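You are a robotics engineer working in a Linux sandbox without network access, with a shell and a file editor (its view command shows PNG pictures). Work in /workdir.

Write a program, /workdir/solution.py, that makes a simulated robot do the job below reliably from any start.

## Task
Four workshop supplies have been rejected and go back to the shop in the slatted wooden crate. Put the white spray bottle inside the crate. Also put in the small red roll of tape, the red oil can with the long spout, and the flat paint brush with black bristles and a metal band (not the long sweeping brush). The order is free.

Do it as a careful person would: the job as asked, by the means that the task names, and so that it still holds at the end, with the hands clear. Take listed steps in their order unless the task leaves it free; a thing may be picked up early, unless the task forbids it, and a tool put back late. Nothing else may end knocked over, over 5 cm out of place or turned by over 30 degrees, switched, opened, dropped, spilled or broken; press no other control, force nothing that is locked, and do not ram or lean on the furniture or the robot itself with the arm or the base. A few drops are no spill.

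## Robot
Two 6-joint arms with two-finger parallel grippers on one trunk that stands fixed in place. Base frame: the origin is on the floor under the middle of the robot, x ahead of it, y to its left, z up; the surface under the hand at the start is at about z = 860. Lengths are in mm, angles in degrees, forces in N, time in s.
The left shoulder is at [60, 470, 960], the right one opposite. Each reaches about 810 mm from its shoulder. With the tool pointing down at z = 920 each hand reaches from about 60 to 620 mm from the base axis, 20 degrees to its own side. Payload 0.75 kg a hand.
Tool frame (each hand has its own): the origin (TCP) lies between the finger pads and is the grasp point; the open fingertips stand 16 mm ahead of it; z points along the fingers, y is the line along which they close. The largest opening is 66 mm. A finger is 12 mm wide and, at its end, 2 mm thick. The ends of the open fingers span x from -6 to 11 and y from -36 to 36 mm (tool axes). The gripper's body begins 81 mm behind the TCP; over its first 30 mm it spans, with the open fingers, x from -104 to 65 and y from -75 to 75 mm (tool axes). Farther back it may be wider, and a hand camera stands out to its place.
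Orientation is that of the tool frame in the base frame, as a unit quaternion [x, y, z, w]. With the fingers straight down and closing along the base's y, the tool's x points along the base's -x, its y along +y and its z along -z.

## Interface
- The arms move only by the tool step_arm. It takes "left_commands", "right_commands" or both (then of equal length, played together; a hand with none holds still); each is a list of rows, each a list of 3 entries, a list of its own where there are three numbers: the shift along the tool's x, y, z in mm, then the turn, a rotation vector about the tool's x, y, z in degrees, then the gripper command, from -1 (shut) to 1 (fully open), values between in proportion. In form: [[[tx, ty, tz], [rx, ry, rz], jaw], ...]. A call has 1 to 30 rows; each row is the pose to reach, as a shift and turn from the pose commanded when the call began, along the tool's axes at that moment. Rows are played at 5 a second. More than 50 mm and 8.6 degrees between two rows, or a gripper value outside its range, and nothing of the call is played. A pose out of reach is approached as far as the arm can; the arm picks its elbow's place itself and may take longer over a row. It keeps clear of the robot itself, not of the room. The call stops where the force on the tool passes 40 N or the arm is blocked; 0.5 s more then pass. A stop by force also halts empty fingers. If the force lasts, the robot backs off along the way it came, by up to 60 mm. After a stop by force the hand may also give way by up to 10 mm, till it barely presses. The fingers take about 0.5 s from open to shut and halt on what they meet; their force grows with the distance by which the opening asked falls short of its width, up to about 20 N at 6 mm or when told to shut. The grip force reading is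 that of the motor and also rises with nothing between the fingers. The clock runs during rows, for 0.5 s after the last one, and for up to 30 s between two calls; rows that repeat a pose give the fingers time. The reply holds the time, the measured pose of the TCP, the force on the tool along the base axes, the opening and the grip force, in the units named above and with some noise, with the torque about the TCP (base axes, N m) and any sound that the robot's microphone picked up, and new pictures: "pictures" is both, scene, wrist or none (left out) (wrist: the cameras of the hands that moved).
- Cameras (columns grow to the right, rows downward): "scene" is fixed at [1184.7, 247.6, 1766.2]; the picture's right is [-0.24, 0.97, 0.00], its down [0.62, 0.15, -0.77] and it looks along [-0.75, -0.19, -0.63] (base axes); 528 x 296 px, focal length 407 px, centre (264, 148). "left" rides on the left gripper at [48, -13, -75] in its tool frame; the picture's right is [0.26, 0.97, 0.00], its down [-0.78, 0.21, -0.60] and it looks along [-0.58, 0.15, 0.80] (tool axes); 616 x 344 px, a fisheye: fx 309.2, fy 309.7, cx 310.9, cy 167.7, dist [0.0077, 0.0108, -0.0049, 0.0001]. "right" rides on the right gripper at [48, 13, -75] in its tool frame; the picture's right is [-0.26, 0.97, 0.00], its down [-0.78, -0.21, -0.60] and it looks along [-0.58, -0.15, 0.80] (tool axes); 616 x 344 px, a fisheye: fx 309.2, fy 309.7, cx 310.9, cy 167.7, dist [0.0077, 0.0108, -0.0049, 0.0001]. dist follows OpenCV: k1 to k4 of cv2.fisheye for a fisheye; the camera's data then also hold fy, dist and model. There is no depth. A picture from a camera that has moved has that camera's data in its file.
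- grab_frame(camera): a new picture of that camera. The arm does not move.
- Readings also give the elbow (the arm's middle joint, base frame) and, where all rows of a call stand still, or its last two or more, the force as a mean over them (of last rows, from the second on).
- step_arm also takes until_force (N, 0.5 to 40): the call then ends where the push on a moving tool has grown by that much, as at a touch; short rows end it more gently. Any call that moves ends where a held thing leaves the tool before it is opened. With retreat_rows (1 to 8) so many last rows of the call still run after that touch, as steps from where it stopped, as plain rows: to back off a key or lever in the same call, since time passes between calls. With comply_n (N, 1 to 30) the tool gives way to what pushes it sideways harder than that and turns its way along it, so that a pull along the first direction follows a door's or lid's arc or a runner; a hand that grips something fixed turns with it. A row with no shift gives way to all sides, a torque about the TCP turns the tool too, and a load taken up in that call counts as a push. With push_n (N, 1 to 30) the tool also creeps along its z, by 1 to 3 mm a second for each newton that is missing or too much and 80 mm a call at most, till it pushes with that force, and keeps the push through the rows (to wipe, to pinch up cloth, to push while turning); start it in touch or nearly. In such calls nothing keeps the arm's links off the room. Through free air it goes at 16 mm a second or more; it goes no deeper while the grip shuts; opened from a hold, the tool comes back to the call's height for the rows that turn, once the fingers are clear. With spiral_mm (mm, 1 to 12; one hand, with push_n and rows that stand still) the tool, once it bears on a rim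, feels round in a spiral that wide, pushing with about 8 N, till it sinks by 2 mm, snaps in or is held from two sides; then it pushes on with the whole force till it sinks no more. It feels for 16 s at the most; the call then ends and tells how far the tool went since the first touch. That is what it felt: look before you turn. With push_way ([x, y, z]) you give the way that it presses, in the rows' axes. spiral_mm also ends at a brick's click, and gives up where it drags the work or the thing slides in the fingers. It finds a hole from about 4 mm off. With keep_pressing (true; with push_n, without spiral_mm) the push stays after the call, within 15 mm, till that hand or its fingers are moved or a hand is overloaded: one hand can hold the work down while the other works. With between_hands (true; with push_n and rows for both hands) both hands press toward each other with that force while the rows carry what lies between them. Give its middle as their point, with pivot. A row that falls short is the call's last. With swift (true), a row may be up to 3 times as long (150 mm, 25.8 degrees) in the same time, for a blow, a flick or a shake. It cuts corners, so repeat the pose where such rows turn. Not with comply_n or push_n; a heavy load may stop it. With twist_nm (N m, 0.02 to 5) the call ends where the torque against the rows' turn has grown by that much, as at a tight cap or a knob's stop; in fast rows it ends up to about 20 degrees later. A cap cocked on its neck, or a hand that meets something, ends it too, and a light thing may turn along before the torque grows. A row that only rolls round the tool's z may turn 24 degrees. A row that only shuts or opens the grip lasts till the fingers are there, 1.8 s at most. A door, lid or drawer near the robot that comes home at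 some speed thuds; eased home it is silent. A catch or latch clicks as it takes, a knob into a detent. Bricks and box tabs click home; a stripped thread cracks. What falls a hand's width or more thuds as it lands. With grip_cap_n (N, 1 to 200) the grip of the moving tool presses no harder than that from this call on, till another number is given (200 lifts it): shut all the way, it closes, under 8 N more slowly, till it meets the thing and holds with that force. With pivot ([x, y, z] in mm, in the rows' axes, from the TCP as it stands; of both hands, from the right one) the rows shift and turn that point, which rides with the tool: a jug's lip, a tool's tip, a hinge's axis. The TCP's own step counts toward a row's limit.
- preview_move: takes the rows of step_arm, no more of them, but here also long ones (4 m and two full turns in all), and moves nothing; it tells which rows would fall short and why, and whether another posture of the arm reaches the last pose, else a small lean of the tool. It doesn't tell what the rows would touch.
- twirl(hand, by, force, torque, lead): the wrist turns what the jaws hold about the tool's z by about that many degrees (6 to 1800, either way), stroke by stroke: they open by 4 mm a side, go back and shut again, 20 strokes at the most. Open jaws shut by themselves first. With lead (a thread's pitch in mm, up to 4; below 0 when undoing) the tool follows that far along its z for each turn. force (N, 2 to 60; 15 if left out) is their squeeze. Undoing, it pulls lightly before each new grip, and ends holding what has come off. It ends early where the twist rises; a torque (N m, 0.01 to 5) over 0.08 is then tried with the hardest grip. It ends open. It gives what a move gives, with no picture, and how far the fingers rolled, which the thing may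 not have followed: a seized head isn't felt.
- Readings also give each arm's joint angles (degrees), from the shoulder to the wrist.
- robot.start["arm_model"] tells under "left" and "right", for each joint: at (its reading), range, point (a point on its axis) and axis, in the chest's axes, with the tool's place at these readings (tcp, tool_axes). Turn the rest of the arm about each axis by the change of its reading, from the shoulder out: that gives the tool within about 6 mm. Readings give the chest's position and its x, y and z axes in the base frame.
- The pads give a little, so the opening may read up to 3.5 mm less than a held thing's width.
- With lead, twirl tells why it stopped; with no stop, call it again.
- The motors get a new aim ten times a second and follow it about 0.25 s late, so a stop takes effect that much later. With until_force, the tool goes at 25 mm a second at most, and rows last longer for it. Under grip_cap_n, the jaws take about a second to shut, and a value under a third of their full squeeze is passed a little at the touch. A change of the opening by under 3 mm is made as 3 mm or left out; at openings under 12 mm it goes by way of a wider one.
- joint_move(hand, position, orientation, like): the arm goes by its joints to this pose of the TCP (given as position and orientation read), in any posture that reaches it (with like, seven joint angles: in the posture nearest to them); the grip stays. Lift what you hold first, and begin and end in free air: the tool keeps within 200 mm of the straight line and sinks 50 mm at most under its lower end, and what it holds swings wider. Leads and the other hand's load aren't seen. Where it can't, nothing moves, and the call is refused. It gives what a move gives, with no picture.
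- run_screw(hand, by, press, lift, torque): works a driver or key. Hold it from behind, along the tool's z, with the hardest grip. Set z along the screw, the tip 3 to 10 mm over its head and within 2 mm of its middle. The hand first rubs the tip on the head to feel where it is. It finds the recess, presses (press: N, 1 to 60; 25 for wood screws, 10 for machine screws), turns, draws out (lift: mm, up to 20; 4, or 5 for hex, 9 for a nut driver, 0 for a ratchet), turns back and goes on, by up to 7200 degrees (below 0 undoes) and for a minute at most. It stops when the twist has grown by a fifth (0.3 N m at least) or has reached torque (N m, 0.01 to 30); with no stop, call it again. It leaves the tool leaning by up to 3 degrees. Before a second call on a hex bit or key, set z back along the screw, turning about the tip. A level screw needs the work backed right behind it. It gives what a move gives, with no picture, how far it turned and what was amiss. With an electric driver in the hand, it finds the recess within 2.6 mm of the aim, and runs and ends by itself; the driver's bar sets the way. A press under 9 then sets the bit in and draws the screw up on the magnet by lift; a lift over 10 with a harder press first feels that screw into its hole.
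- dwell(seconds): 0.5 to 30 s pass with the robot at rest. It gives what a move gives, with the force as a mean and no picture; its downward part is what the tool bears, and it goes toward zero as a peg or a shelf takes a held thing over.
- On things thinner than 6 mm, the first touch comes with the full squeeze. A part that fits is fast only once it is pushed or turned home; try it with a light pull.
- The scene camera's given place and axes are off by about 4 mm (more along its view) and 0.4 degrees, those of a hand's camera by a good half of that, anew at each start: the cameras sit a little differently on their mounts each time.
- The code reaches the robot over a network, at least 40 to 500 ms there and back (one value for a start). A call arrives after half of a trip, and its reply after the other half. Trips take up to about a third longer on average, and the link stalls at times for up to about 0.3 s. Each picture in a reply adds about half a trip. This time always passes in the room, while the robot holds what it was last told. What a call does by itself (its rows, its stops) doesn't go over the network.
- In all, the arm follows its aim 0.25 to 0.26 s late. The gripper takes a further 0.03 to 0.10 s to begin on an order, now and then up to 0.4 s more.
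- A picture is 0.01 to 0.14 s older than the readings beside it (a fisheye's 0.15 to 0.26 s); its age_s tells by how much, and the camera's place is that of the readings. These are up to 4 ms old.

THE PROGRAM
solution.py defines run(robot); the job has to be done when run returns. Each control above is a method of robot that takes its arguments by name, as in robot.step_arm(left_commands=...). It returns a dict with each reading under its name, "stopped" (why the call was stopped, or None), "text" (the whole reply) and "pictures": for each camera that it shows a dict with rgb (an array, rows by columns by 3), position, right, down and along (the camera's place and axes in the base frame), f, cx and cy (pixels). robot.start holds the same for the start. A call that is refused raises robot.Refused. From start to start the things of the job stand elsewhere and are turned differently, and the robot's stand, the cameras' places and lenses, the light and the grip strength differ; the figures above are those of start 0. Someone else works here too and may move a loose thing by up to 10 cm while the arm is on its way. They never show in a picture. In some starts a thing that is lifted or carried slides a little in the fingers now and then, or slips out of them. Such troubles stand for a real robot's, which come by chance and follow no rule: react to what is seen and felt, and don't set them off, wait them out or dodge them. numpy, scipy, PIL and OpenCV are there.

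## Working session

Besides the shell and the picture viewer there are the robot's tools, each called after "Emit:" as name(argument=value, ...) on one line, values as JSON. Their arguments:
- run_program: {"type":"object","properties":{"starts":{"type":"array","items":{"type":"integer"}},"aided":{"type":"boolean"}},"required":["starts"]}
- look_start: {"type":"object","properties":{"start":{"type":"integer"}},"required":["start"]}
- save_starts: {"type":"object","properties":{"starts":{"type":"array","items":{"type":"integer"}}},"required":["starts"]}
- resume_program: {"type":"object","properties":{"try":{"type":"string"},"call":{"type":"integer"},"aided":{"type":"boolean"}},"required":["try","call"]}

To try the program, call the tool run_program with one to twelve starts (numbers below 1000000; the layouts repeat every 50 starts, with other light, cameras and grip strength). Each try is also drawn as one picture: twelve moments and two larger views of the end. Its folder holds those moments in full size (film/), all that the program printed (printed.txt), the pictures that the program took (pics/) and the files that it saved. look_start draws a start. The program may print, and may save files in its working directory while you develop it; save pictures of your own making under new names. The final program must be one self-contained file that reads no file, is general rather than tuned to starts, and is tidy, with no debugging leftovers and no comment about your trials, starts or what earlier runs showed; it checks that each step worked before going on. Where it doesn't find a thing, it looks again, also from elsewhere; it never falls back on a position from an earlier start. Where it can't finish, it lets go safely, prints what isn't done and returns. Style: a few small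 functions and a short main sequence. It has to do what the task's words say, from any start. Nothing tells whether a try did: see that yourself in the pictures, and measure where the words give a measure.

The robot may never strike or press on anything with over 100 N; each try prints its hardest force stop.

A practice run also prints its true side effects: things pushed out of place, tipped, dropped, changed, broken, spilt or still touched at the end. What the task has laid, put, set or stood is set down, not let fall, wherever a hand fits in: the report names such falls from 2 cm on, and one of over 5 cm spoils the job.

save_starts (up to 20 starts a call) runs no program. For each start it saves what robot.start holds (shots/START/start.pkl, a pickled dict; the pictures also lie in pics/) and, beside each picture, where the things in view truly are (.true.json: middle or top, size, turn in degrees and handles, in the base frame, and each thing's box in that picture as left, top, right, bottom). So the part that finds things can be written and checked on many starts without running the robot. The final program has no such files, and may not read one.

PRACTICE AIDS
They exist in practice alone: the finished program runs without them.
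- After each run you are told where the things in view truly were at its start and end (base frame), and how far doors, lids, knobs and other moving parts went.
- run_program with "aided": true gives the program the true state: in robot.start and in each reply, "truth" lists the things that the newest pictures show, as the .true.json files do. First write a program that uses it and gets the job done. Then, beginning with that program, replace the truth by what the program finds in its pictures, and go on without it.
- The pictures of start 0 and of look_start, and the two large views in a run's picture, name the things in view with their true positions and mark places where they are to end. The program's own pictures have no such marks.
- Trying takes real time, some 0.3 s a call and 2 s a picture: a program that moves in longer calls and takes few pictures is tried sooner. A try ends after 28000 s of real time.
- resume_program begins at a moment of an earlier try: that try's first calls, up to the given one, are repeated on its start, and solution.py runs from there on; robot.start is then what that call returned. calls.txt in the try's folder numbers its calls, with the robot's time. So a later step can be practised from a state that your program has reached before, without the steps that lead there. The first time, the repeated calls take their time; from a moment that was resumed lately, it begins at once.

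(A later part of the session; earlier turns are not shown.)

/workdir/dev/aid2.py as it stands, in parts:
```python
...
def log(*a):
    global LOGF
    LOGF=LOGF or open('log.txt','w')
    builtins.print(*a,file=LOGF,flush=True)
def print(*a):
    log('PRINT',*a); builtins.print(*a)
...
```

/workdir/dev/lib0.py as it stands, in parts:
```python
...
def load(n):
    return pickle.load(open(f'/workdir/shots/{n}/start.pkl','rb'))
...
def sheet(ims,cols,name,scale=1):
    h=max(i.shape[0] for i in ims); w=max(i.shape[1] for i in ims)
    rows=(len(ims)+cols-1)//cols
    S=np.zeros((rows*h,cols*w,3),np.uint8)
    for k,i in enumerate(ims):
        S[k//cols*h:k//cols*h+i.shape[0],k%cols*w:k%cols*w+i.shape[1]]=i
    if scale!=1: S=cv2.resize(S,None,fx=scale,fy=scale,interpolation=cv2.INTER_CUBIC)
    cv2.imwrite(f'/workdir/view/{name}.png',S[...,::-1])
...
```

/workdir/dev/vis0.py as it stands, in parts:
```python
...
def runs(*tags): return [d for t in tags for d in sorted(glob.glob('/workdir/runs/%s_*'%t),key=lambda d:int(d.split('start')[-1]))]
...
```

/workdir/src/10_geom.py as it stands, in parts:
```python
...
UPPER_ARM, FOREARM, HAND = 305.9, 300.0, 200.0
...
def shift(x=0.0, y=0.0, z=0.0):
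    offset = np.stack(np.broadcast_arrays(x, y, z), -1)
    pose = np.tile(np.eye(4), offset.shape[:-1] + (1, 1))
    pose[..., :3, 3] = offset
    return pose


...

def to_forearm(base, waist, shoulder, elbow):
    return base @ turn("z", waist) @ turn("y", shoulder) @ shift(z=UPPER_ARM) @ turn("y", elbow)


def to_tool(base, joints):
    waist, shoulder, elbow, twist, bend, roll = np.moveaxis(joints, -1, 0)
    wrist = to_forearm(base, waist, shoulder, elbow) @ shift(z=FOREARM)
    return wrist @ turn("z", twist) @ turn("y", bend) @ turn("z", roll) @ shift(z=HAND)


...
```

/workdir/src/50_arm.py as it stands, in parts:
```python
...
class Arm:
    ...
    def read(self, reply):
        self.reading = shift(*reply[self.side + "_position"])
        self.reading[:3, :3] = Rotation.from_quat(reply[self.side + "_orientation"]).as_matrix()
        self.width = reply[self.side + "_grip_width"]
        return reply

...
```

View /workdir/view/a.png

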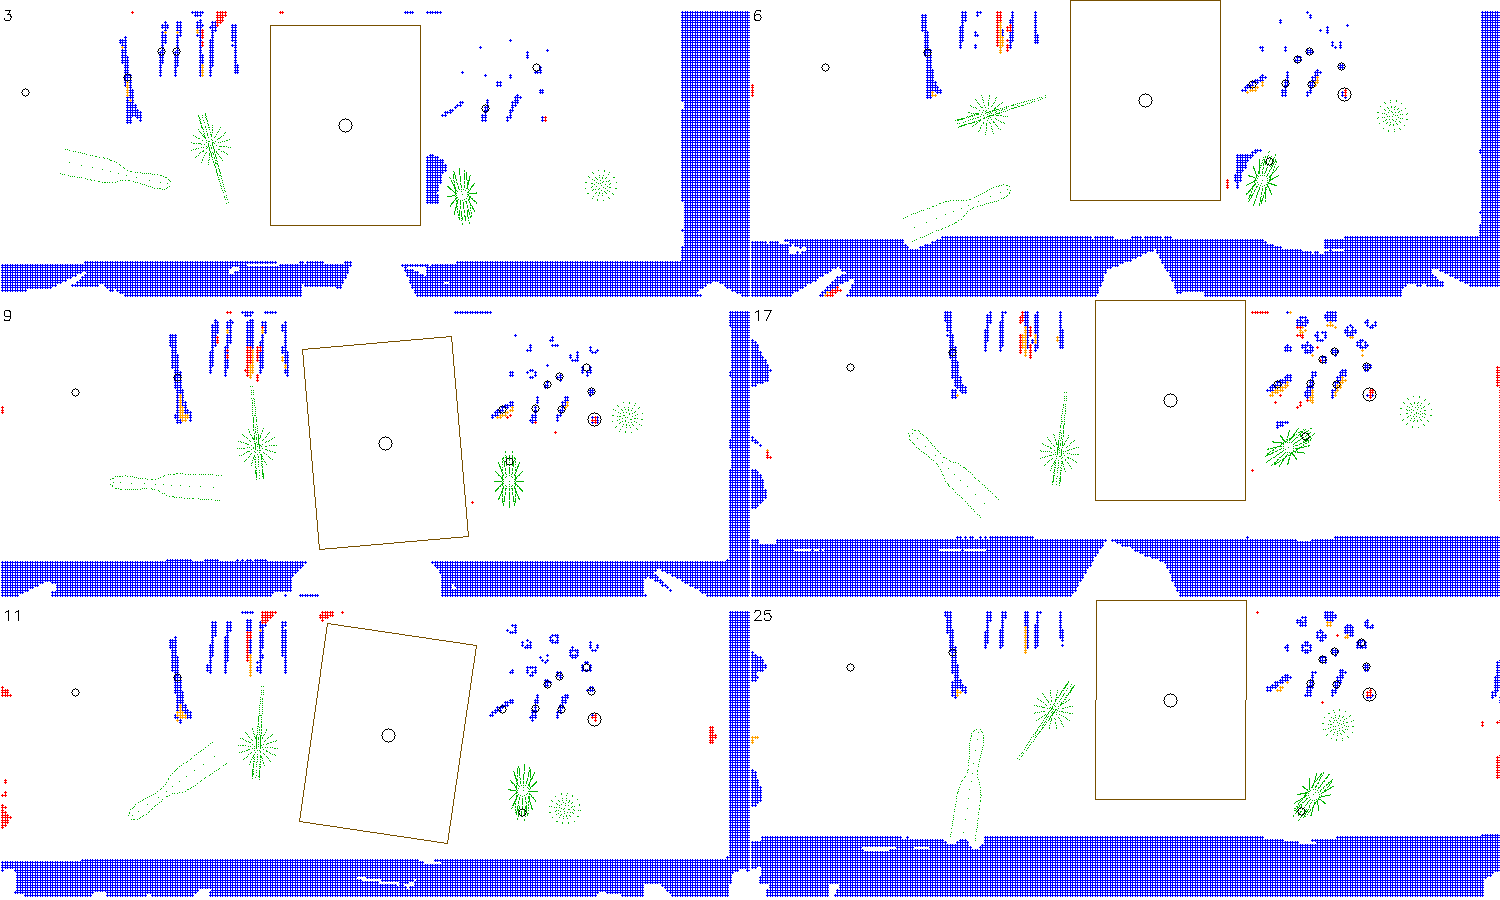

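Emit:
run_program(starts=[17,0,12,27,34,14], aided=true)

```text
start 17: the program ran to its end; ended at 601 s after 315 calls; force stops 0; side effects: none; picture: runs/011_start17/film.png
truly, at the start (base frame, mm): spray bottle middle [427.0, -330.0, 995.0], turned 124.0 degrees; wooden crate middle [520.0, -90.0, 965.0], turned -180.0 degrees; insulating tape middle [496.0, -582.0, 869.0], turned 144.0 degrees; oil can middle [442.0, 128.0, 953.0], turned 174.0 degrees; paint brush middle [380.0, 350.0, 868.0], turned -134.0 degrees; spray bottle trigger middle [448.0, -360.0, 1085.0], turned to -0.0 degrees (shut 0.0, open 20.0); hex bolt middle [532.0, -488.0, 888.0], turned -163.0 degrees; hex bolt middle [552.0, -423.0, 866.0], turned -109.0 degrees; hex bolt middle [553.0, -371.0, 866.0], turned 83.0 degrees; pine test block middle [585.0, 550.0, 879.0], turned -177.0 degrees; safety goggles middle [370.0, 790.0, 897.0], turned -80.0 degrees; hex nut middle [588.0, -482.0, 864.0], turned 180.0 degrees; hex bolt middle [552.0, -304.0, 866.0], turned -143.0 degrees; hex nut middle [601.0, -394.0, 864.0], turned -134.0 degrees; hex nut middle [618.0, -419.0, 864.0], turned -157.0 degrees; 9/16 inch spanner middle [615.0, 345.0, 864.0], turned -172.0 degrees
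truly, at the end (base frame, mm): spray bottle middle [603.0, -167.0, 1007.0], turned -150.0 degrees; wooden crate middle [520.0, -90.0, 965.0], turned 180.0 degrees; insulating tape middle [549.0, -69.0, 881.0], turned -176.0 degrees; oil can middle [384.0, -98.0, 965.0], turned 102.0 degrees; paint brush middle [450.0, -71.0, 880.0], turned -54.0 degrees; hex bolt middle [532.0, -488.0, 888.0], turned -163.0 degrees; hex bolt middle [552.0, -423.0, 866.0], turned -109.0 degrees; hex bolt middle [553.0, -371.0, 866.0], turned 83.0 degrees; pine test block middle [585.0, 550.0, 879.0], turned -177.0 degrees; safety goggles middle [370.0, 790.0, 897.0], turned -80.0 degrees; hex nut middle [588.0, -482.0, 864.0], turned 180.0 degrees
truly, parts that move: spray bottle trigger turns from 0 (shut) to 20 (open) degrees: -0 at the start, -0 to -0 on the way, -0 at the end; hanger wheel turns from 0 (shut) to 360 (open) degrees: 0 at the start, 0 to 0 on the way, 0 at the end
The paint brush is in the crate.
The roll of tape is in the crate.
The oil can is in the crate.
The spray bottle is in the crate.

start 0: the program ran to its end; ended at 736 s after 395 calls; force stops 0; side effects: none; picture: runs/011_start0/film.png
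truly, at the start (base frame, mm): spray bottle middle [472.0, -266.0, 995.0], turned 86.0 degrees; wooden crate middle [520.0, -40.0, 965.0], turned -180.0 degrees; insulating tape middle [427.0, -409.0, 869.0], turned 158.0 degrees; oil can middle [397.0, 215.0, 953.0], turned 153.0 degrees; paint brush middle [395.0, 420.0, 868.0], turned 71.0 degrees; spray bottle trigger middle [469.0, -303.0, 1085.0], turned to -0.0 degrees (shut 0.0, open 20.0); hex bolt middle [532.0, -438.0, 888.0], turned -163.0 degrees; hex bolt middle [552.0, -373.0, 866.0], turned -109.0 degrees; hex bolt middle [553.0, -321.0, 866.0], turned 83.0 degrees; hex nut middle [588.0, -432.0, 864.0], turned 180.0 degrees; pine test block middle [585.0, 600.0, 879.0], turned -177.0 degrees; 9/16 inch spanner middle [615.0, 395.0, 864.0], turned -172.0 degrees; hex nut middle [601.0, -344.0, 864.0], turned -134.0 degrees; hex nut middle [618.0, -369.0, 864.0], turned -157.0 degrees
truly, at the end (base frame, mm): spray bottle middle [472.0, -266.0, 995.0], turned 86.0 degrees; wooden crate middle [520.0, -40.0, 965.0], turned 180.0 degrees; insulating tape middle [402.0, -93.0, 881.0], turned 7.0 degrees; oil can middle [577.0, -37.0, 965.0], turned 150.0 degrees; paint brush middle [462.0, -31.0, 880.0], turned -53.0 degrees; spray bottle trigger middle [469.0, -303.0, 1085.0], turned to -0.0 degrees (shut 0.0, open 20.0); hex bolt middle [532.0, -438.0, 888.0], turned -163.0 degrees; hex bolt middle [552.0, -373.0, 866.0], turned -109.0 degrees; hex bolt middle [553.0, -321.0, 866.0], turned 83.0 degrees; hex nut middle [588.0, -432.0, 864.0], turned 180.0 degrees; pine test block middle [585.0, 600.0, 879.0], turned -177.0 degrees
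truly, parts that move: spray bottle trigger turns from 0 (shut) to 20 (open) degrees: -0 at the start, -0 to -0 on the way, -0 at the end; hanger wheel turns from 0 (shut) to 360 (open) degrees: 0 at the start, 0 to 0 on the way, 0 at the end
Setback: the paint brush is not in the fingers
Setback: the spray bottle has been moved
Setback: the spray bottle has been moved
Setback: the spray bottle has been moved
Setback: the spray bottle has been moved
Setback: the spray bottle has been moved
Setback: the spray bottle has been moved
Setback: the spray bottle has been moved
Setback: the spray bottle has been moved
Setback: the spray bottle has been moved
The paint brush is in the crate.
The roll of tape is in the crate.
The oil can is in the crate.
The spray bottle is NOT in the crate.

start 12: the program ran to its end; ended at 780 s after 383 calls; force stops 6, the hardest at 40 N; side effects: none; picture: runs/011_start12/film.png
truly, at the start (base frame, mm): spray bottle middle [438.0, -326.0, 995.0], turned -114.0 degrees; wooden crate middle [513.0, 34.0, 965.0], turned -4.0 degrees; insulating tape middle [325.0, -362.0, 869.0], turned 110.0 degrees; oil can middle [438.0, 257.0, 953.0], turned -4.0 degrees; paint brush middle [331.0, 445.0, 868.0], turned 103.0 degrees; spray bottle trigger middle [453.0, -292.0, 1085.0], turned to -0.0 degrees (shut 0.0, open 20.0); hex bolt middle [532.0, -388.0, 888.0], turned -163.0 degrees; hex nut middle [588.0, -382.0, 864.0], turned 180.0 degrees; 9/16 inch spanner middle [615.0, 445.0, 864.0], turned -172.0 degrees; pine test block middle [585.0, 650.0, 879.0], turned -177.0 degrees
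truly, at the end (base frame, mm): spray bottle middle [389.0, -2.0, 1007.0], turned -126.0 degrees; wooden crate middle [513.0, 34.0, 965.0], turned -4.0 degrees; insulating tape middle [455.0, -17.0, 881.0], turned 115.0 degrees; oil can middle [573.0, -3.0, 965.0], turned 149.0 degrees; paint brush middle [498.0, 98.0, 880.0], turned 8.0 degrees; hex bolt middle [532.0, -388.0, 888.0], turned -163.0 degrees; hex nut middle [588.0, -382.0, 864.0], turned 180.0 degrees
truly, parts that move: spray bottle trigger turns from 0 (shut) to 20 (open) degrees: -0 at the start, -0 to -0 on the way, -0 at the end; hanger wheel turns from 0 (shut) to 360 (open) degrees: 0 at the start, 0 to 0 on the way, 0 at the end
Setback: the oil can is not in the fingers
Setback: the way is blocked for the spray bottle
The paint brush is in the crate.
The roll of tape is in the crate.
The oil can is in the crate.
The spray bottle is in the crate.

start 27: the program ran to its end; ended at 436 s after 212 calls; force stops 0; side effects: none; picture: runs/011_start27/film.png
truly, at the start (base frame, mm): spray bottle middle [287.0, -370.0, 995.0], turned -23.0 degrees; wooden crate middle [470.0, -40.0, 965.0], turned -180.0 degrees; insulating tape middle [419.0, -445.0, 869.0], turned -157.0 degrees; oil can middle [496.0, 235.0, 953.0], turned 90.0 degrees; paint brush middle [299.0, 373.0, 868.0], turned 85.0 degrees; spray bottle trigger middle [253.0, -356.0, 1085.0], turned to -0.0 degrees (shut 0.0, open 20.0); hex bolt middle [482.0, -438.0, 888.0], turned -163.0 degrees; hex bolt middle [502.0, -373.0, 866.0], turned -109.0 degrees; hex nut middle [538.0, -432.0, 864.0], turned 180.0 degrees; hex bolt middle [503.0, -321.0, 866.0], turned 83.0 degrees; pine test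 block middle [535.0, 600.0, 879.0], turned -177.0 degrees; 9/16 inch spanner middle [565.0, 395.0, 864.0], turned -172.0 degrees; hex nut middle [551.0, -344.0, 864.0], turned -134.0 degrees; hex nut middle [568.0, -369.0, 864.0], turned -157.0 degrees; hex bolt middle [502.0, -254.0, 866.0], turned -143.0 degrees; flat washer middle [586.0, -422.0, 861.0], turned -169.0 degrees
truly, at the end (base frame, mm): spray bottle middle [568.0, -122.0, 1007.0], turned 23.0 degrees; wooden crate middle [470.0, -40.0, 965.0], turned -180.0 degrees; insulating tape middle [355.0, -106.0, 881.0], turned -63.0 degrees; oil can middle [542.0, -40.0, 965.0], turned 159.0 degrees; paint brush middle [413.0, -32.0, 880.0], turned -54.0 degrees; hex bolt middle [482.0, -438.0, 888.0], turned -163.0 degrees; hex bolt middle [502.0, -373.0, 866.0], turned -109.0 degrees; pine test block middle [535.0, 600.0, 879.0], turned -177.0 degrees; hex nut middle [538.0, -432.0, 864.0], turned 180.0 degrees; hex bolt middle [503.0, -321.0, 866.0], turned 83.0 degrees; spray bottle trigger middle [535.0, -136.0, 1097.0], turned to -0.0 degrees (shut 0.0, open 20.0); 9/16 inch spanner middle [565.0, 395.0, 864.0], turned -172.0 degrees; hex nut middle [551.0, -344.0, 864.0], turned -134.0 degrees; hex nut middle [568.0, -369.0, 864.0], turned -157.0 degrees; hex bolt middle [502.0, -254.0, 866.0], turned -143.0 degrees
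truly, parts that move: spray bottle trigger turns from 0 (shut) to 20 (open) degrees: -0 at the start, -0 to -0 on the way, -0 at the end; hanger wheel turns from 0 (shut) to 360 (open) degrees: 0 at the start, 0 to 0 on the way, 0 at the end
The paint brush is in the crate.
The roll of tape is in the crate.
The oil can is in the crate.
The spray bottle is in the crate.

start 34: the program ran to its end; ended at 1035 s after 602 calls; force stops 6, the hardest at 40 N; side effects: none; picture: runs/011_start34/film.png
truly, at the start (base frame, mm): spray bottle middle [427.0, -298.0, 995.0], turned 98.0 degrees; wooden crate middle [549.0, -36.0, 965.0], turned 0.0 degrees; insulating tape middle [499.0, -436.0, 869.0], turned -58.0 degrees; oil can middle [443.0, 172.0, 953.0], turned -178.0 degrees; paint brush middle [415.0, 383.0, 868.0], turned -3.0 degrees; spray bottle trigger middle [433.0, -335.0, 1085.0], turned to -0.0 degrees (shut 0.0, open 20.0); hex bolt middle [582.0, -438.0, 888.0], turned -163.0 degrees; hex bolt middle [602.0, -373.0, 866.0], turned -109.0 degrees; hex bolt middle [603.0, -321.0, 866.0], turned 83.0 degrees; hex nut middle [638.0, -432.0, 864.0], turned 180.0 degrees
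truly, at the end (base frame, mm): spray bottle middle [510.0, -100.0, 908.0], turned 85.0 degrees; wooden crate middle [549.0, -36.0, 965.0], turned 0.0 degrees; insulating tape middle [428.0, -101.0, 881.0], turned 58.0 degrees; oil can middle [529.0, -55.0, 920.0], turned 150.0 degrees; paint brush middle [472.0, -17.0, 885.0], turned -50.0 degrees; hex bolt middle [582.0, -438.0, 888.0], turned -163.0 degrees
truly, parts that move: spray bottle trigger turns from 0 (shut) to 20 (open) degrees: -0 at the start, -0 to -0 on the way, -0 at the end; hanger wheel turns from 0 (shut) to 360 (open) degrees: 0 at the start, 0 to 0 on the way, 0 at the end
Setback: the way is blocked for the spray bottle
The paint brush is in the crate.
The roll of tape is in the crate.
The oil can is in the crate.
The spray bottle is NOT in the crate.

start 14: the program ran to its end; ended at 525 s after 244 calls; force stops 0; side effects: none; picture: runs/011_start14/film.png
truly, at the start (base frame, mm): spray bottle middle [421.0, -429.0, 995.0], turned -94.0 degrees; wooden crate middle [470.0, -40.0, 965.0], turned -180.0 degrees; insulating tape middle [311.0, -337.0, 869.0], turned -163.0 degrees; oil can middle [410.0, 183.0, 953.0], turned 11.0 degrees; paint brush middle [350.0, 312.0, 868.0], turned -8.0 degrees; spray bottle trigger middle [423.0, -392.0, 1085.0], turned to -0.0 degrees (shut 0.0, open 20.0); hex bolt middle [482.0, -438.0, 888.0], turned -163.0 degrees; hex bolt middle [502.0, -373.0, 866.0], turned -109.0 degrees; hex nut middle [538.0, -432.0, 864.0], turned 180.0 degrees; hex bolt middle [503.0, -321.0, 866.0], turned 83.0 degrees; pine test block middle [535.0, 600.0, 879.0], turned -177.0 degrees; 9/16 inch spanner middle [565.0, 395.0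, 864.0], turned -172.0 degrees; hex nut middle [551.0, -344.0, 864.0], turned -134.0 degrees; hex nut middle [568.0, -369.0, 864.0], turned -157.0 degrees; flat washer middle [586.0, -422.0, 861.0], turned -169.0 degrees; hex bolt middle [502.0, -254.0, 866.0], turned -143.0 degrees
truly, at the end (base frame, mm): spray bottle middle [344.0, -122.0, 1007.0], turned -86.0 degrees; wooden crate middle [470.0, -40.0, 965.0], turned -180.0 degrees; insulating tape middle [531.0, -86.0, 881.0], turned -147.0 degrees; oil can middle [457.0, -88.0, 965.0], turned 139.0 degrees; paint brush middle [449.0, 22.0, 880.0], turned 7.0 degrees; hex bolt middle [482.0, -438.0, 888.0], turned -163.0 degrees; spray bottle trigger middle [342.0, -85.0, 1097.0], turned to -0.0 degrees (shut 0.0, open 20.0); hex bolt middle [502.0, -373.0, 866.0], turned -109.0 degrees; hex nut middle [538.0, -432.0, 864.0], turned 180.0 degrees; hex bolt middle [503.0, -321.0, 866.0], turned 83.0 degrees; pine test block middle [535.0, 600.0, 879.0], turned -177.0 degrees; 9/16 inch spanner middle [565.0, 395.0, 864.0], turned -172.0 degrees; hex nut middle [551.0, -344.0, 864.0], turned -134.0 degrees; hex nut middle [568.0, -369.0, 864.0], turned -157.0 degrees; hex bolt middle [502.0, -254.0, 866.0], turned -143.0 degrees; flat washer middle [586.0, -422.0, 861.0], turned -169.0 degrees
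truly, parts that move: spray bottle trigger turns from 0 (shut) to 20 (open) degrees: -0 at the start, -0 to -0 on the way, -0 at the end; hanger wheel turns from 0 (shut) to 360 (open) degrees: 0 at the start, 0 to 0 on the way, 0 at the end
The paint brush is in the crate.
The roll of tape is in the crate.
The oil can is in the crate.
The spray bottle is in the crate.
```

```bash
cd /workdir/runs && echo "== 0" && grep -E 'bottle' 011_start0/log.txt | cut -c1-200 | head -14; echo "== 12"; awk '/P direct spray/{f=1} f' 011_start12/log.txt | grep -v grab_frame | cut -c1-175 | head -60
```

```text
== 0
T spray bottle [472.0, -266.0, 995.0] 86.0 0 [860.0, 1130.0]
F locate spray bottle [ 473.9 -270.4  860. ] 82 err [ 4.6 -1.7] -3  seen 7  0.79/106 0.74/100 0.78/73 0.72/69 0.54/77 0.64/62
P direct spray bottle 0 cost 0.43 gaps [38. 85. 70. 85. 31. inf] strain 2 [ 0.7 60.   0.   0.7 -0.8  0.2  0.   0. ] spot [ 616.4 -125.4] 20
F watch spray bottle [ 459.3 -277.4  860. ] 86 err [-9.9 -8.7] 1 d [-14.5  -7. ] seen 1 rel 0.33 - 0.56/103
F locate spray bottle [ 478.5 -267.1  860. ] 81 err [9.3 1.6] -5 d [19.2 10.3] seen 3  0.89/103 0.77/100 0.89/70 0.08/94 -
PRINT Setback: the spray bottle has been moved
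P direct spray bottle 0 cost 0.44 gaps [36. 84. 66. 86. 31. inf] strain 2 [ 1.  60.   0.   0.7 -0.8  0.2  0.   0. ] spot [ 616.6 -124.7] 23
F watch spray bottle [ 459.  -277.4  860. ] 86 err [-10.2  -8.7] 0 d [-19.5 -10.3] seen 1 rel 0.11 - 0.56/103
F locate spray bottle [ 478.  -267.9  860. ] 81 err [8.8 0.8] -4 d [19.   9.5] seen 3  0.87/106 0.80/100 0.87/67 0.07/98 -
PRINT Setback: the spray bottle has been moved
P direct spray bottle 0 cost 0.46 gaps [35. 83. 67. 85. 31. inf] strain 2 [ 0.5 60.   0.   0.7 -0.8  0.2  0.   0. ] spot [ 616.7 -124.6] 24
F watch spray bottle [ 459.5 -277.9  860. ] 84 err [-9.7 -9.2] -1 d [-18.6 -10. ] seen 1 rel 0.11 - 0.57/101
F locate spray bottle [ 477.8 -268.   860. ] 81 err [8.6 0.7] -4 d [18.3  9.9] seen 3  0.85/106 0.79/100 0.87/66 0.08/97 -
PRINT Setback: the spray bottle has been moved
== 12
P direct spray bottle 0 cost 0.25 gaps [36. 84. 87. 86. 17. inf] strain 0 [ 1.3 60.   0.  -0.9 -0.7  0.6  0.   0. ] spot [367.  -20.3] -104
gaps [19, 19, 19]
   #273 step_arm right 17 t 576.6 p [ 402.8 -374.6 1197.8] f [-0.6 -0.9  5.9] w 66.0 0.1  
F watch spray bottle [ 436. -333.  860.] -111 err [-0.7 -7. ] 3 d [-5.5 -5.1] seen 1 rel 0.86 0.07/5 0.74/93
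   #277 step_arm right 6 t 581.4 p [ 417.4 -377.7 1133. ] f [-0.2  0.2  5. ] w 66.0 0.1  
F watch spray bottle [ 436.1 -333.1  860. ] -111 err [-0.7 -7.1] 3 d [-5.5 -5.2] seen 1 rel 0.85 0.01/16 0.74/93
   #281 step_arm right 4 t 585.9 p [ 430.2 -353.7 1115.1] f [-0.7 -1.7  6.1] w 66.0 0.0  
   #282 step_arm right 3 t 587.4 p [ 434.1 -340.5 1108.8] f [-1.  -2.   4.5] w 66.0 0.0  
M at [-0.2 -0.3  0.7]
   #283 step_arm right 3 t 589.4 p [ 434.8 -339.7 1108.7] f [-1.4 -1.8  6.5] w 23.9 32.5  
C [-0.1 -0.1  0. ] [0.79, 0.79]
   #285 step_arm right 5 t 592.0 p [ 437.8 -341.5 1142.3] f [  4.    2.5 -15.8] w 23.9 33.0  
T spray bottle [441.0, -330.0, 1027.0] -114.0 1 [891.0, 1163.0]
gaps [16, 16, 16]
   #286 step_arm right 20 t 598.9 p [ 359.1  -45.7 1384.4] f [ -4.8  -7.6 -11.9] w 23.6 33.8  
T spray bottle [377.0, -24.0, 1255.0] -118.0 7 [1115.0, 1396.0]
   #287 step_arm right 14 t 601.4 p [ 417.8   18.6 1227.8] f [-12.4 -15.5 -17. ] w 23.6 32.6 stopped in row 9 (right hand): the force on the tool passed its limit at 40 N (the
T spray bottle [425.0, 28.0, 1098.0] -113.0 0 [963.0, 1233.0]
STOP stopped in row 9 (right hand): the force on the tool passed its limit at 40 N (the readings are from after the stop); the commanded pose is now the measured one
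   #288 step_arm right 5 t 603.3 p [ 412.    16.3 1287.3] f [-16.9 -20.5 -27.2] w 23.9 33.1  
T spray bottle [423.0, 28.0, 1157.0] -113.0 2 [1020.0, 1294.0]
gaps [17, 17, 17]
   #289 step_arm right 14 t 606.6 p [ 418.6   22.1 1260.5] f [-17.6 -19.7 -26.3] w 23.9 32.6 stopped in row 4 (right hand): the force on the tool passed its limit at 40 N (the
T spray bottle [427.0, 29.0, 1130.0] -114.0 0 [995.0, 1265.0]
STOP stopped in row 4 (right hand): the force on the tool passed its limit at 40 N (the readings are from after the stop); the commanded pose is now the measured one
   #290 step_arm right 5 t 608.4 p [ 415.7   20.1 1307.3] f [ -8.9 -10.5 -17.4] w 23.9 32.8  
T spray bottle [425.0, 27.0, 1171.0] -114.0 1 [1036.0, 1307.0]
gaps [17, 17, 17]
   #291 step_arm right 20 t 612.4 p [ 427.9   33.5 1230.3] f [-2.4 -1.5 -4.1] w 23.9 32.8 stopped in row 5 (right hand): the force on the tool passed its limit at 40 N (the re
T spray bottle [424.0, 26.0, 1099.0] -116.0 8 [957.0, 1241.0]
STOP stopped in row 5 (right hand): the force on the tool passed its limit at 40 N (the readings are from after the stop); the commanded pose is now the measured one
   #292 step_arm right 4 t 614.3 p [ 426.8   32.  1214.6] f [ 0.6  0.3 -0.4] w 23.9 32.6 stopped in row 4 (right hand): the force on the tool passed its limit at 40 N (the rea
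T spray bottle [421.0, 23.0, 1081.0] -116.0 9 [938.0, 1223.0]
STOP stopped in row 4 (right hand): the force on the tool passed its limit at 40 N (the readings are from after the stop); the commanded pose is now the measured one
   #293 step_arm right 4 t 616.5 p [ 434.2   39.4 1170.3] f [ 9.8 11.3  3. ] w 23.9 33.2 stopped in row 4 (right hand): the force on the tool passed its limit at 40 N (the rea
T spray bottle [422.0, 24.0, 1038.0] -116.0 12 [893.0, 1182.0]
STOP stopped in row 4 (right hand): the force on the tool passed its limit at 40 N (the readings are from after the stop); the commanded pose is now the measured one
   #294 step_arm right 4 t 618.3 p [ 429.3   34.4 1161.8] f [-17.2 -21.6 -20.6] w 23.9 33.4 stopped in row 4 (right hand): the force on the tool passed its limit at 40 N (the 
T spray bottle [416.0, 19.0, 1029.0] -116.0 13 [884.0, 1174.0]
STOP stopped in row 4 (right hand): the force on the tool passed its limit at 40 N (the readings are from after the stop); the commanded pose is now the measured one
   #295 step_arm right 3 t 619.9 p [ 428.4   35.4 1162.4] f [-4.1 -5.6 -5.3] w 45.9 0.1  
T spray bottle [389.0, -2.0, 1007.0] -127.0 0 [872.0, 1142.0]
T insulating tape [455.0, -17.0, 881.0] 115.0 0 [872.0, 891.0]
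   #296 step_arm right 5 t 622.0 p [ 418.1   26.3 1179. ] f [13.9 17.3  7.8] w 45.9 0.0  
   #297 step_arm right 3 t 623.6 p [ 416.9   25.5 1184.5] f [11.6 15.5  9.2] w 65.7 0.0  
gaps [56, 55, 56]
   #300 step_arm right 20 t 631.1 p [ 404.4 -186.1 1202.6] f [17.  11.8 12.6] w 65.7 0.0  
   #301 step_arm right 15 t 635.0 p [ 310.1 -474.7 1199.3] f [11.8  0.8  8.9] w 65.7 0.1  
   #302 step_arm right 9 t 637.6 p [ 255.8 -622.4 1196.7] f [-1.3  1.9 -0.5] w 65.7 0.0  
   #305 step_arm right 19 t 644.4 p [ 269.5 -164.1 1251.9] f [ -6.3 -10.6 -13.2] w 65.7 0.0  
   #308 step_arm right 12 t 649.8 p [ 181.2 -354.5 1214.8] f [ 6.   4.5 10. ] w 65.7 0.1  
   #311 step_arm right 8 t 654.3 p [ 310.9 -472.4 1200.7] f [ -9.2   1.  -12.4] w 65.7 0.0  
F locate spray bottle [ 638.2 -117.8  860. ] -150 err [ 251.3 -116.1] -24 d [196.6 210.1] seen 0  0.14/49 0.17/12 - -0.20/63 -0.20/72
PRINT Setback: the way is blocked for the spray bottle
   #313 step_arm left 4 t 657.0 p [ 296.1  439.8 1197.2] f [ -7.8   0.9 -13.3] w 66.0 0.1  
   #316 step_arm left 10 t 661.9 p [ 261.7  609.4 1195.4] f [-3.4 -3.5 -3.8] w 66.0 0.1  
   #319 step_arm left 10 t 666.8 p [ 228.9  557.1 1270.5] f [ 4.5  1.5 12.9] w 66.0 0.0  
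   #322 step_arm left 10 t 671.6 p [ 441.4  556.  1197.2] f [-18.3  -4.  -18.6] w 66.0 0.0  
   #325 step_arm left 14 t 677.3 p [ 381.   258.7 1280.7] f [ 1.   0.2 -7.9] w 66.0 0.1  
   #328 step_arm left 10 t 682.2 p [ 379.6  199.5 1230.7] f [ 13.1 -10.6  17.9] w 66.0 0.0  
```

```bash
cd /workdir/runs && awk '/P direct spray/{f=1} f' 011_start34/log.txt | grep -v grab_frame | cut -c1-175 | head -62
```

```text
P direct spray bottle 0 cost 0.51 gaps [32. 82. 82. 80. 25. inf] strain 2 [ 0.7 60.   0.   0.5 -0.8  0.2  0.   0. ] spot [ 633.6 -115.7] 28
gaps [16, 16, 16]
   #281 step_arm right 20 t 514.0 p [ 407.9 -337.7 1206.9] f [ 2.2 -1.4  7. ] w 66.1 0.0  
F watch spray bottle [ 429.4 -298.9  860. ] 99 err [-7.9 -5.9] -0 d [-9.  -6.4] seen 1 rel 0.67 - 0.75/108
   #285 step_arm right 7 t 517.8 p [ 435.1 -344.8 1138.3] f [2.5 0.  6.3] w 66.1 0.1  
F watch spray bottle [ 431.1 -298.7  860. ] 105 err [-6.2 -5.8] 7 d [-7.3 -6.3] seen 2 rel 0.83 0.71/49 0.71/108
   #289 step_arm right 4 t 521.2 p [ 434.6 -317.  1118. ] f [17.7 -1.9  3.2] w 66.1 0.1  
   #290 step_arm right 3 t 522.5 p [ 431.2 -302.9 1111.2] f [18.2 -1.8  4.1] w 66.1 0.0  
M at [ 0.3 -0.2 -1.8]
   #291 step_arm right 3 t 523.9 p [ 431.1 -302.4 1111.8] f [15.  -2.   2.4] w 23.8 33.1  
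C [-0.1  0.2 -0.1] [0.78, 0.78]
   #293 step_arm right 5 t 525.8 p [ 432.8 -305.1 1145.8] f [ -4.    0.3 -17. ] w 23.8 33.6  
T spray bottle [431.0, -303.0, 1029.0] 98.0 1 [893.0, 1165.0]
gaps [18, 18, 18]
   #294 step_arm right 20 t 532.4 p [ 394.8 -171.6 1386.6] f [-14.8 -11.1 -32.3] w 23.8 33.0  
T spray bottle [401.0, -163.0, 1277.0] 51.0 4 [1138.0, 1416.0]
   #295 step_arm right 19 t 536.8 p [ 621.2 -124.3 1130.4] f [ 1.1  1.5 -1.8] w 23.8 32.7  
T spray bottle [619.0, -121.0, 1021.0] 28.0 1 [884.0, 1157.0]
   #296 step_arm right 4 t 538.3 p [ 620.9 -124.  1116.7] f [-20.3 -13.  -12.6] w 23.8 32.9 stopped in row 4 (right hand): the force on the tool passed its limit at 40 N (the 
T spray bottle [620.0, -118.0, 1007.0] 27.0 1 [872.0, 1142.0]
STOP stopped in row 4 (right hand): the force on the tool passed its limit at 40 N (the readings are from after the stop); the commanded pose is now the measured one
   #297 step_arm right 6 t 540.5 p [ 618.8 -123.5 1168.7] f [-1.4 -1.2 -3.7] w 23.8 32.5 stopped in row 6 (right hand): the force on the tool passed its limit at 40 N (the rea
T spray bottle [620.0, -117.0, 1059.0] 27.0 2 [923.0, 1196.0]
STOP stopped in row 6 (right hand): the force on the tool passed its limit at 40 N (the readings are from after the stop); the commanded pose is now the measured one
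   #298 step_arm right 6 t 541.7 p [ 618.1 -123.7 1176. ] f [ 1.2 -0.4 -2.4] w 23.8 32.5 stopped in row 3 (right hand): the force on the tool passed its limit at 40 N (the rea
T spray bottle [619.0, -118.0, 1066.0] 27.0 1 [930.0, 1203.0]
STOP stopped in row 3 (right hand): the force on the tool passed its limit at 40 N (the readings are from after the stop); the commanded pose is now the measured one
   #299 step_arm right 6 t 543.2 p [ 612.5 -125.6 1205.5] f [ 1.3  0.2 -1.4] w 23.8 33.2 stopped in row 5 (right hand): the force on the tool passed its limit at 40 N (the rea
T spray bottle [615.0, -117.0, 1096.0] 27.0 3 [959.0, 1234.0]
STOP stopped in row 5 (right hand): the force on the tool passed its limit at 40 N (the readings are from after the stop); the commanded pose is now the measured one
   #300 step_arm right 6 t 544.3 p [ 611.8 -125.7 1204.8] f [3.5 1.7 2. ] w 23.8 33.4 stopped in row 3 (right hand): the force on the tool passed its limit at 40 N (the readin
STOP stopped in row 3 (right hand): the force on the tool passed its limit at 40 N (the readings are from after the stop); the commanded pose is now the measured one
   #301 step_arm right 6 t 545.3 p [ 611.6 -125.1 1203.3] f [ 2.4  1.  -1.6] w 23.8 33.4 stopped in row 3 (right hand): the force on the tool passed its limit at 40 N (the rea
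STOP stopped in row 3 (right hand): the force on the tool passed its limit at 40 N (the readings are from after the stop); the commanded pose is now the measured one
   #302 step_arm right 3 t 547.3 p [ 611.9 -125.4 1200.3] f [-16.2 -12.2 -14.4] w 45.8 0.1  
T spray bottle [492.0, -43.0, 958.0] 68.0 63 [867.0, 1048.0]
T oil can [483.0, 10.0, 981.0] 167.0 35 [850.0, 1112.0]
T paint brush [473.0, -14.0, 880.0] -52.0 0 [872.0, 889.0]
   #303 step_arm right 5 t 548.9 p [ 599.6 -130.1 1247.9] f [14.5 10.4  9.1] w 45.8 0.0  
T spray bottle [510.0, -100.0, 908.0] 85.0 87 [865.0, 951.0]
T oil can [529.0, -55.0, 920.0] 150.0 74 [821.0, 1020.0]
T paint brush [472.0, -17.0, 885.0] -50.0 5 [866.0, 903.0]
   #304 step_arm right 3 t 551.3 p [ 601.3 -129.5 1242.4] f [-10.4  -7.9 -11.4] w 65.8 0.0  
gaps [64, 64, 64]
   #307 step_arm right 20 t 558.1 p [ 504.4 -288.4 1202.6] f [19.9  9.8 13.6] w 65.8 0.1  
   #308 step_arm right 13 t 561.4 p [ 298.7 -470.7 1203.6] f [11.9  0.4 10.5] w 65.8 0.0  
   #309 step_arm right 11 t 564.2 p [ 260.  -614.7 1194.3] f [0.3 0.9 7.6] w 65.8 0.1  
   #312 step_arm right 19 t 570.1 p [ 280.1 -178.7 1240. ] f [ -5.9 -12.1 -15.4] w 65.8 0.1  
   #315 step_arm right 12 t 574.6 p [ 185.8 -352.5 1214.7] f [5.3 5.  9.9] w 65.8 0.1  
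   #318 step_arm right 8 t 578.4 p [ 298.9 -467.7 1202.2] f [ -9.4   1.  -14.8] w 65.8 0.1  
F locate spray bottle [ 448.1 -175.6  872. ] -21 err [-70.8 -81.7] -107 d [  9.7 116.9] seen 0  0.27/62 - - -0.20/52 -0.20/64
PRINT Setback: the way is blocked for the spray bottle
   #320 step_arm left 2 t 580.1 p [ 300.4  468.2 1202.2] f [ -8.2  -1.2 -12. ] w 65.5 0.0  
   #323 step_arm left 8 t 583.9 p [ 251.5  627.6 1197.5] f [2.5 1.  9.5] w 65.5 0.1  
   #326 step_arm left 14 t 588.9 p [ 232.   546.3 1275.4] f [ 4.3  2.9 13.3] w 65.5 0.0  
   #329 step_arm left 11 t 593.2 p [ 447.9  515.3 1198.3] f [-18.1  -2.7 -17. ] w 65.5 0.0  
   #332 step_arm left 13 t 597.9 p [ 366.4  230.9 1268.9] f [-0.4 -0.2 -7.5] w 65.5 0.1  
   #335 step_arm left 6 t 601.3 p [ 378.9  203.7 1240.3] f [ 2.5 -1.6  9.1] w 65.5 0.1  
   #338 step_arm left 11 t 605.6 p [ 298.1  178.2 1240. ] f [  9.4 -12.9  16.5] w 65.5 0.1  
   #341 step_arm left 7 t 609.3 p [ 245.6  133.3 1280.4] f [ -7.5   7.3 -11.9] w 65.5 0.0  
   #344 step_arm left 20 t 615.4 p [ 388.   304.5 1297.9] f [ 7.8 -5.6  9.8] w 65.5 0.0  
   #347 step_arm left 10 t 619.5 p [ 250.7  293.4 1304.5] f [ 8.5 -5.5 13.4] w 65.5 0.1  
```

```bash
cd /workdir/dev && cat > f1.py <<'E'
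from vis0 import *
import os
rows=[]
for d in runs('006','007','010','011'):
    if not os.path.exists(d+'/log.pkl'): continue
    L=pickle.load(open(d+'/log.pkl','rb')); L=L[1] if isinstance(L,tuple) else L; prev={}
    for i,(n,kw,r) in enumerate(L):
        if n!='step_arm': continue
        s='left' if 'left_commands' in kw else 'right'; q=np.delete(r[s+'_joint angles'],2); w=r[s+'_grip_width']; held=r[s+'_finger_force']>10 and w>3
        rows.append((d[-14:],i+1,s,q,np.array(r[s+'_force']),np.array(r[s+'_moment']),w if held else 0,'40 N' in (r['stopped'] or ''),prev.get(s,q),r[s+'_position'][2])); prev[s]=q
    del L
pickle.dump(rows,open('/tmp/forces.pkl','wb'))
for r in rows:
    if r[7]: print(r[0],r[1],r[2],'from',r[8],'to',r[3],'F',r[4],r[6])
for lab,sel in (('empty',lambda r:r[6]==0),('right held>20',lambda r:r[2]=='right' and r[6]>20),('left can',lambda r:r[2]=='left' and (r[6]>35 or 0<r[6]<12)),('light',lambda r:12<r[6]<(35 if r[2]=='left' else 20))):
    print(lab)
    for lo,hi in ((0,20),(20,25),(25,30),(30,35),(35,40),(40,50),(50,60),(60,80),(80,160)):
        F=[np.linalg.norm(r[4]) for r in rows if sel(r) and lo<=r[3][2]<hi]
        if F: print('   elbow',lo,hi,len(F),np.percentile(F,(50,90,100)))
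E
OMP_NUM_THREADS=1 python f1.py
```

```text
uns/006_start5 84 right from [50.1 10.6 24.3 -0.4 91.9  0.4] to [ 45.7  24.7  43.1  11.4  70.5 -14.6] F [-18.3 -19.  -22.3] 23.8
uns/007_start9 81 left from [ 37.3 -10.3 124.  -22.2  21.4  31.1] to [ 37.6  -9.5 123.6 -24.5  20.2  34. ] F [ 3.6 -1.3  1.8] 0
uns/007_start9 92 left from [ 40.1  -3.4 117.5 -40.1  24.7  55.1] to [ 39.9  -2.5 116.7 -41.8  23.2  57.3] F [ 4.3 -4.6  4. ] 0
ns/007_start10 99 right from [ 44.8  14.4  42.7  13.4  61.6 -11.9] to [ 40.5  28.7  46.3  12.7  42.6 -12.9] F [-23.  -18.8 -20.6] 32.5
ns/010_start11 172 left from [ -2.6  -9.8 141.   24.1  42.6 -76.6] to [ -2.6  -9.8 141.1  24.2  42.3 -76.6] F [2.2 0.5 0.2] 0
ns/011_start12 287 right from [ 51.    8.2  41.3  11.7  58.4 -11.4] to [ 48.7  16.   58.9  23.4  43.  -27.1] F [-12.4 -15.5 -17. ] 23.6
ns/011_start12 289 right from [ 48.9  19.6  42.4  19.9  53.2 -21.6] to [ 49.3  19.9  46.   18.2  51.1 -20.6] F [-17.6 -19.7 -26.3] 23.9
ns/011_start12 291 right from [ 49.4  30.5  17.7  15.5  67.1 -14.5] to [ 49.9  31.9  25.8  13.4  68.1 -13. ] F [-2.4 -1.5 -4.1] 23.9
ns/011_start12 292 right from [ 49.9  31.9  25.8  13.4  68.1 -13. ] to [ 49.9  33.1  25.   13.2  71.3 -12.4] F [ 0.6  0.3 -0.4] 23.9
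ns/011_start12 293 right from [ 49.9  33.1  25.   13.2  71.3 -12.4] to [ 49.9  37.5  23.4  12.8  74.2 -11.9] F [ 9.8 11.3  3. ] 23.9
ns/011_start12 294 right from [ 49.9  37.5  23.4  12.8  74.2 -11.9] to [ 49.9  36.5  25.7  12.7  75.6 -11.6] F [-17.2 -21.6 -20.6] 23.9
ns/011_start34 296 right from [33.  28.1 54.1 -6.8 40.6  7.1] to [33.  27.4 58.3 -7.6 36.6  8.3] F [-20.3 -13.  -12.6] 23.8
ns/011_start34 297 right from [33.  27.4 58.3 -7.6 36.6  8.3] to [33.1 28.8 46.2 -5.8 46.2  6.5] F [-1.4 -1.2 -3.7] 23.8
ns/011_start34 298 right from [33.1 28.8 46.2 -5.8 46.2  6.5] to [33.1 29.3 43.9 -5.6 48.1  6.2] F [ 1.2 -0.4 -2.4] 23.8
ns/011_start34 299 right from [33.1 29.3 43.9 -5.6 48.1  6.2] to [33.2 29.9 37.6 -5.2 52.6  6.2] F [ 1.3  0.2 -1.4] 23.8
ns/011_start34 300 right from [33.2 29.9 37.6 -5.2 52.6  6.2] to [33.2 30.2 37.  -5.  53.5  6. ] F [3.5 1.7 2. ] 23.8
ns/011_start34 301 right from [33.2 30.2 37.  -5.  53.5  6. ] to [33.2 30.8 35.8 -4.9 54.7  6.1] F [ 2.4  1.  -1.6] 23.8
empty
   elbow 0 20 3 [21.4 23.1 23.5]
   elbow 20 25 3 [20.  23.4 24.2]
   elbow 25 30 5 [29.8 32.4 33.4]
   elbow 30 35 67 [25.4 31.9 35.5]
   elbow 35 40 89 [26.3 31.3 35.6]
   elbow 40 50 284 [25.4 29.7 33.2]
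   elbow 50 60 186 [22.3 26.5 28.2]
   elbow 60 80 527 [15.7 19.5 25.7]
   elbow 80 160 706 [ 8.7 15.2 35.5]
right held>20
   elbow 0 20 1 [22.2 22.2 22.2]
   elbow 20 25 3 [11.5 14.5 15.3]
   elbow 25 30 12 [16.7 34.5 37. ]
   elbow 30 35 1 [22.8 22.8 22.8]
   elbow 35 40 7 [ 3.2 18.5 38.9]
   elbow 40 50 27 [32.3 36.9 38. ]
   elbow 50 60 6 [16.4 26.7 27.2]
   elbow 60 80 15 [13.2 27.5 30.1]
   elbow 80 160 57 [13.1 20.2 23.1]
left can
   elbow 25 30 5 [13.  27.8 30.4]
   elbow 30 35 5 [31.6 34.1 34.1]
   elbow 35 40 9 [26.3 32.  34.9]
   elbow 40 50 29 [26.5 34.  35.9]
   elbow 50 60 24 [16.5 29.3 30.8]
   elbow 60 80 13 [12.1 22.2 23.7]
   elbow 80 160 49 [11.8 14.4 17.8]
light
   elbow 25 30 2 [30.6 31.7 32. ]
   elbow 30 35 3 [ 7.2 24.4 28.7]
   elbow 35 40 3 [14.9 21.3 22.9]
   elbow 40 50 41 [ 9.5 27.6 31.5]
   elbow 50 60 64 [ 8.1 23.8 31.1]
   elbow 60 80 79 [ 9.1 21.7 26.1]
   elbow 80 160 114 [10.4 15.1 18.8]
```

```bash
cd /workdir/dev && cat > f2.py <<'E'
from vis0 import *
rows=pickle.load(open('/tmp/forces.pkl','rb')); I=np.eye(4)
def jac(q):
    P=to_tool(I,q+np.r_[np.zeros((1,6)),np.eye(6)*.01]); h=np.radians(.01)
    return np.c_[(P[1:,:3,3]-P[0,:3,3])/1000/h,Rotation.from_matrix(P[1:,:3,:3]@P[0,:3,:3].T).as_rotvec()/h]
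def levers(q):
    s=np.sin(np.radians(np.cumsum(q[[1,2,4]])))*(UPPER_ARM,FOREARM,HAND); return s/1000
R=[r for r in rows if not r[7]]
tau=np.array([jac(r[3])@np.r_[r[4],r[5]] for r in R]); q=np.array([r[3] for r in R]); dq=q-np.array([r[8] for r in R]); w=np.array([r[6] for r in R]); S=np.array([levers(x) for x in q]); right=np.array([r[2]=='right' for r in R])
ims=[]
bottle=right&(w>20); can=~right&((w>35)|((w>0)&(w<12)))
for j,x,xl,yl in ((1,S.sum(1),(0,.8),4),(2,S[:,1:].sum(1),(0,.6),4),(4,S[:,2],(-.2,.2),2),(0,S.sum(1),(0,.8),2),(3,S[:,2],(-.2,.2),1),(2,q[:,2],(10,110),4)):
    im=np.full((400,500,3),255,np.uint8); f=lambda a,b:(int((a-xl[0])/(xl[1]-xl[0])*499),int((yl*1.5-b)/3/yl*399))
    for y in np.arange(-6,7): cv2.line(im,f(xl[0],y),f(xl[1],y),(0,0,0) if y==0 else (220,220,220))
    for k in range(len(R)): cv2.circle(im,f(x[k],tau[k,j]),2 if bottle[k] or can[k] else 1,(0,170,0) if bottle[k] else (230,150,0) if can[k] else (255,0,0) if dq[k,j]>0 else (0,0,255),-1)
    cv2.putText(im,'joint %d x %s'%(j,xl),(4,16),0,.55,(0,0,0)); ims.append(im)
sheet(ims,3,'a')
E
OMP_NUM_THREADS=1 python f2.py
```

```text
(no output)
```

View /workdir/view/a.png

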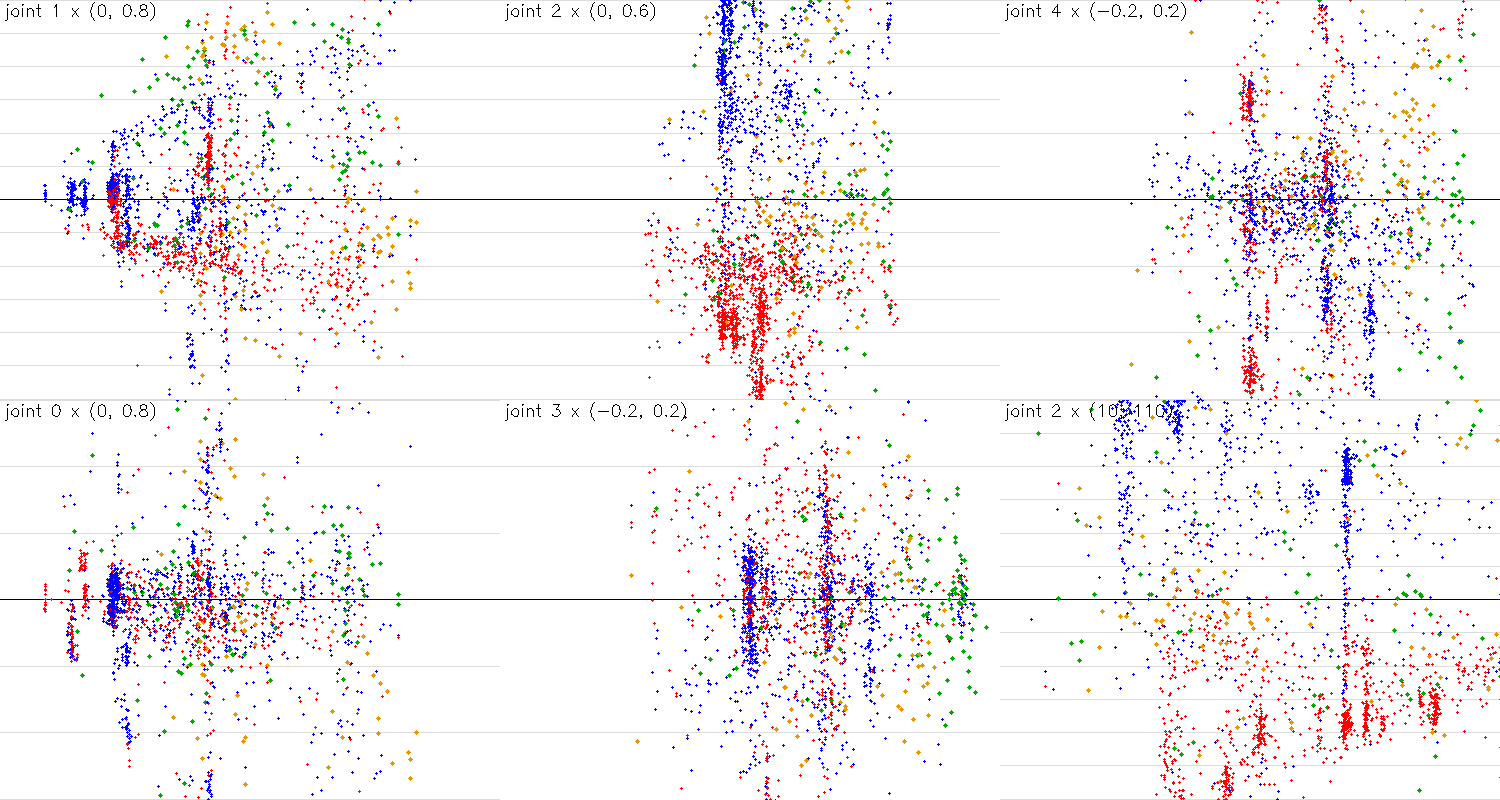

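```bash
cd /workdir/dev && cat > f3.py <<'E'
exec(open('f2.py').read().split('ims=[]')[0])
F=np.array([r[4] for r in R]); M=np.array([r[5] for r in R])
print('moment pct',np.percentile(np.linalg.norm(M,axis=1),(50,90,99)))
bottle=right&(w>20); can=~right&((w>35)|((w>0)&(w<12)))
def jw(q):
    P=to_forearm(I,*(q[:3]+np.r_[np.zeros((1,3)),np.eye(3)*.01]).T)@shift(z=FOREARM); return (P[1:,:3,3]-P[0,:3,3])/1000/np.radians(.01)
tw=np.array([jw(a)@f for a,f in zip(q,F)])
ims=[]
for y,x,xl,yl,j,lab in ((tw[:,1],S.sum(1),(0,.8),4,1,'shoulder'),(tw[:,2],S[:,1:].sum(1),(0,.6),4,2,'elbow'),(tw[:,2],q[:,2],(10,110),4,2,'elbow v q'),(np.linalg.norm(F,axis=1)/10,q[:,2],(10,110),3,2,'F/10 v q'),(tw[:,0],S.sum(1),(0,.8),2,0,'waist'),(tw[:,2],tw[:,1],(-6,6),4,2,'elbow v shoulder')):
    im=np.full((400,500,3),255,np.uint8); f=lambda a,b:(int((a-xl[0])/(xl[1]-xl[0])*499),int((yl*1.5-b)/3/yl*399))
    for g in np.arange(-6,7): cv2.line(im,f(xl[0],g),f(xl[1],g),(0,0,0) if g==0 else (220,220,220))
    for k in range(len(R)): cv2.circle(im,f(x[k],y[k]),2 if bottle[k] or can[k] else 1,(0,170,0) if bottle[k] else (230,150,0) if can[k] else (255,0,0) if dq[k,j]>0 else (0,0,255),-1)
    cv2.putText(im,lab+' %s'%(xl,),(4,16),0,.55,(0,0,0)); ims.append(im)
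sheet(ims,3,'a')
E
OMP_NUM_THREADS=1 python f3.py
```

```text
moment pct [0.4 0.5 0.7]
```

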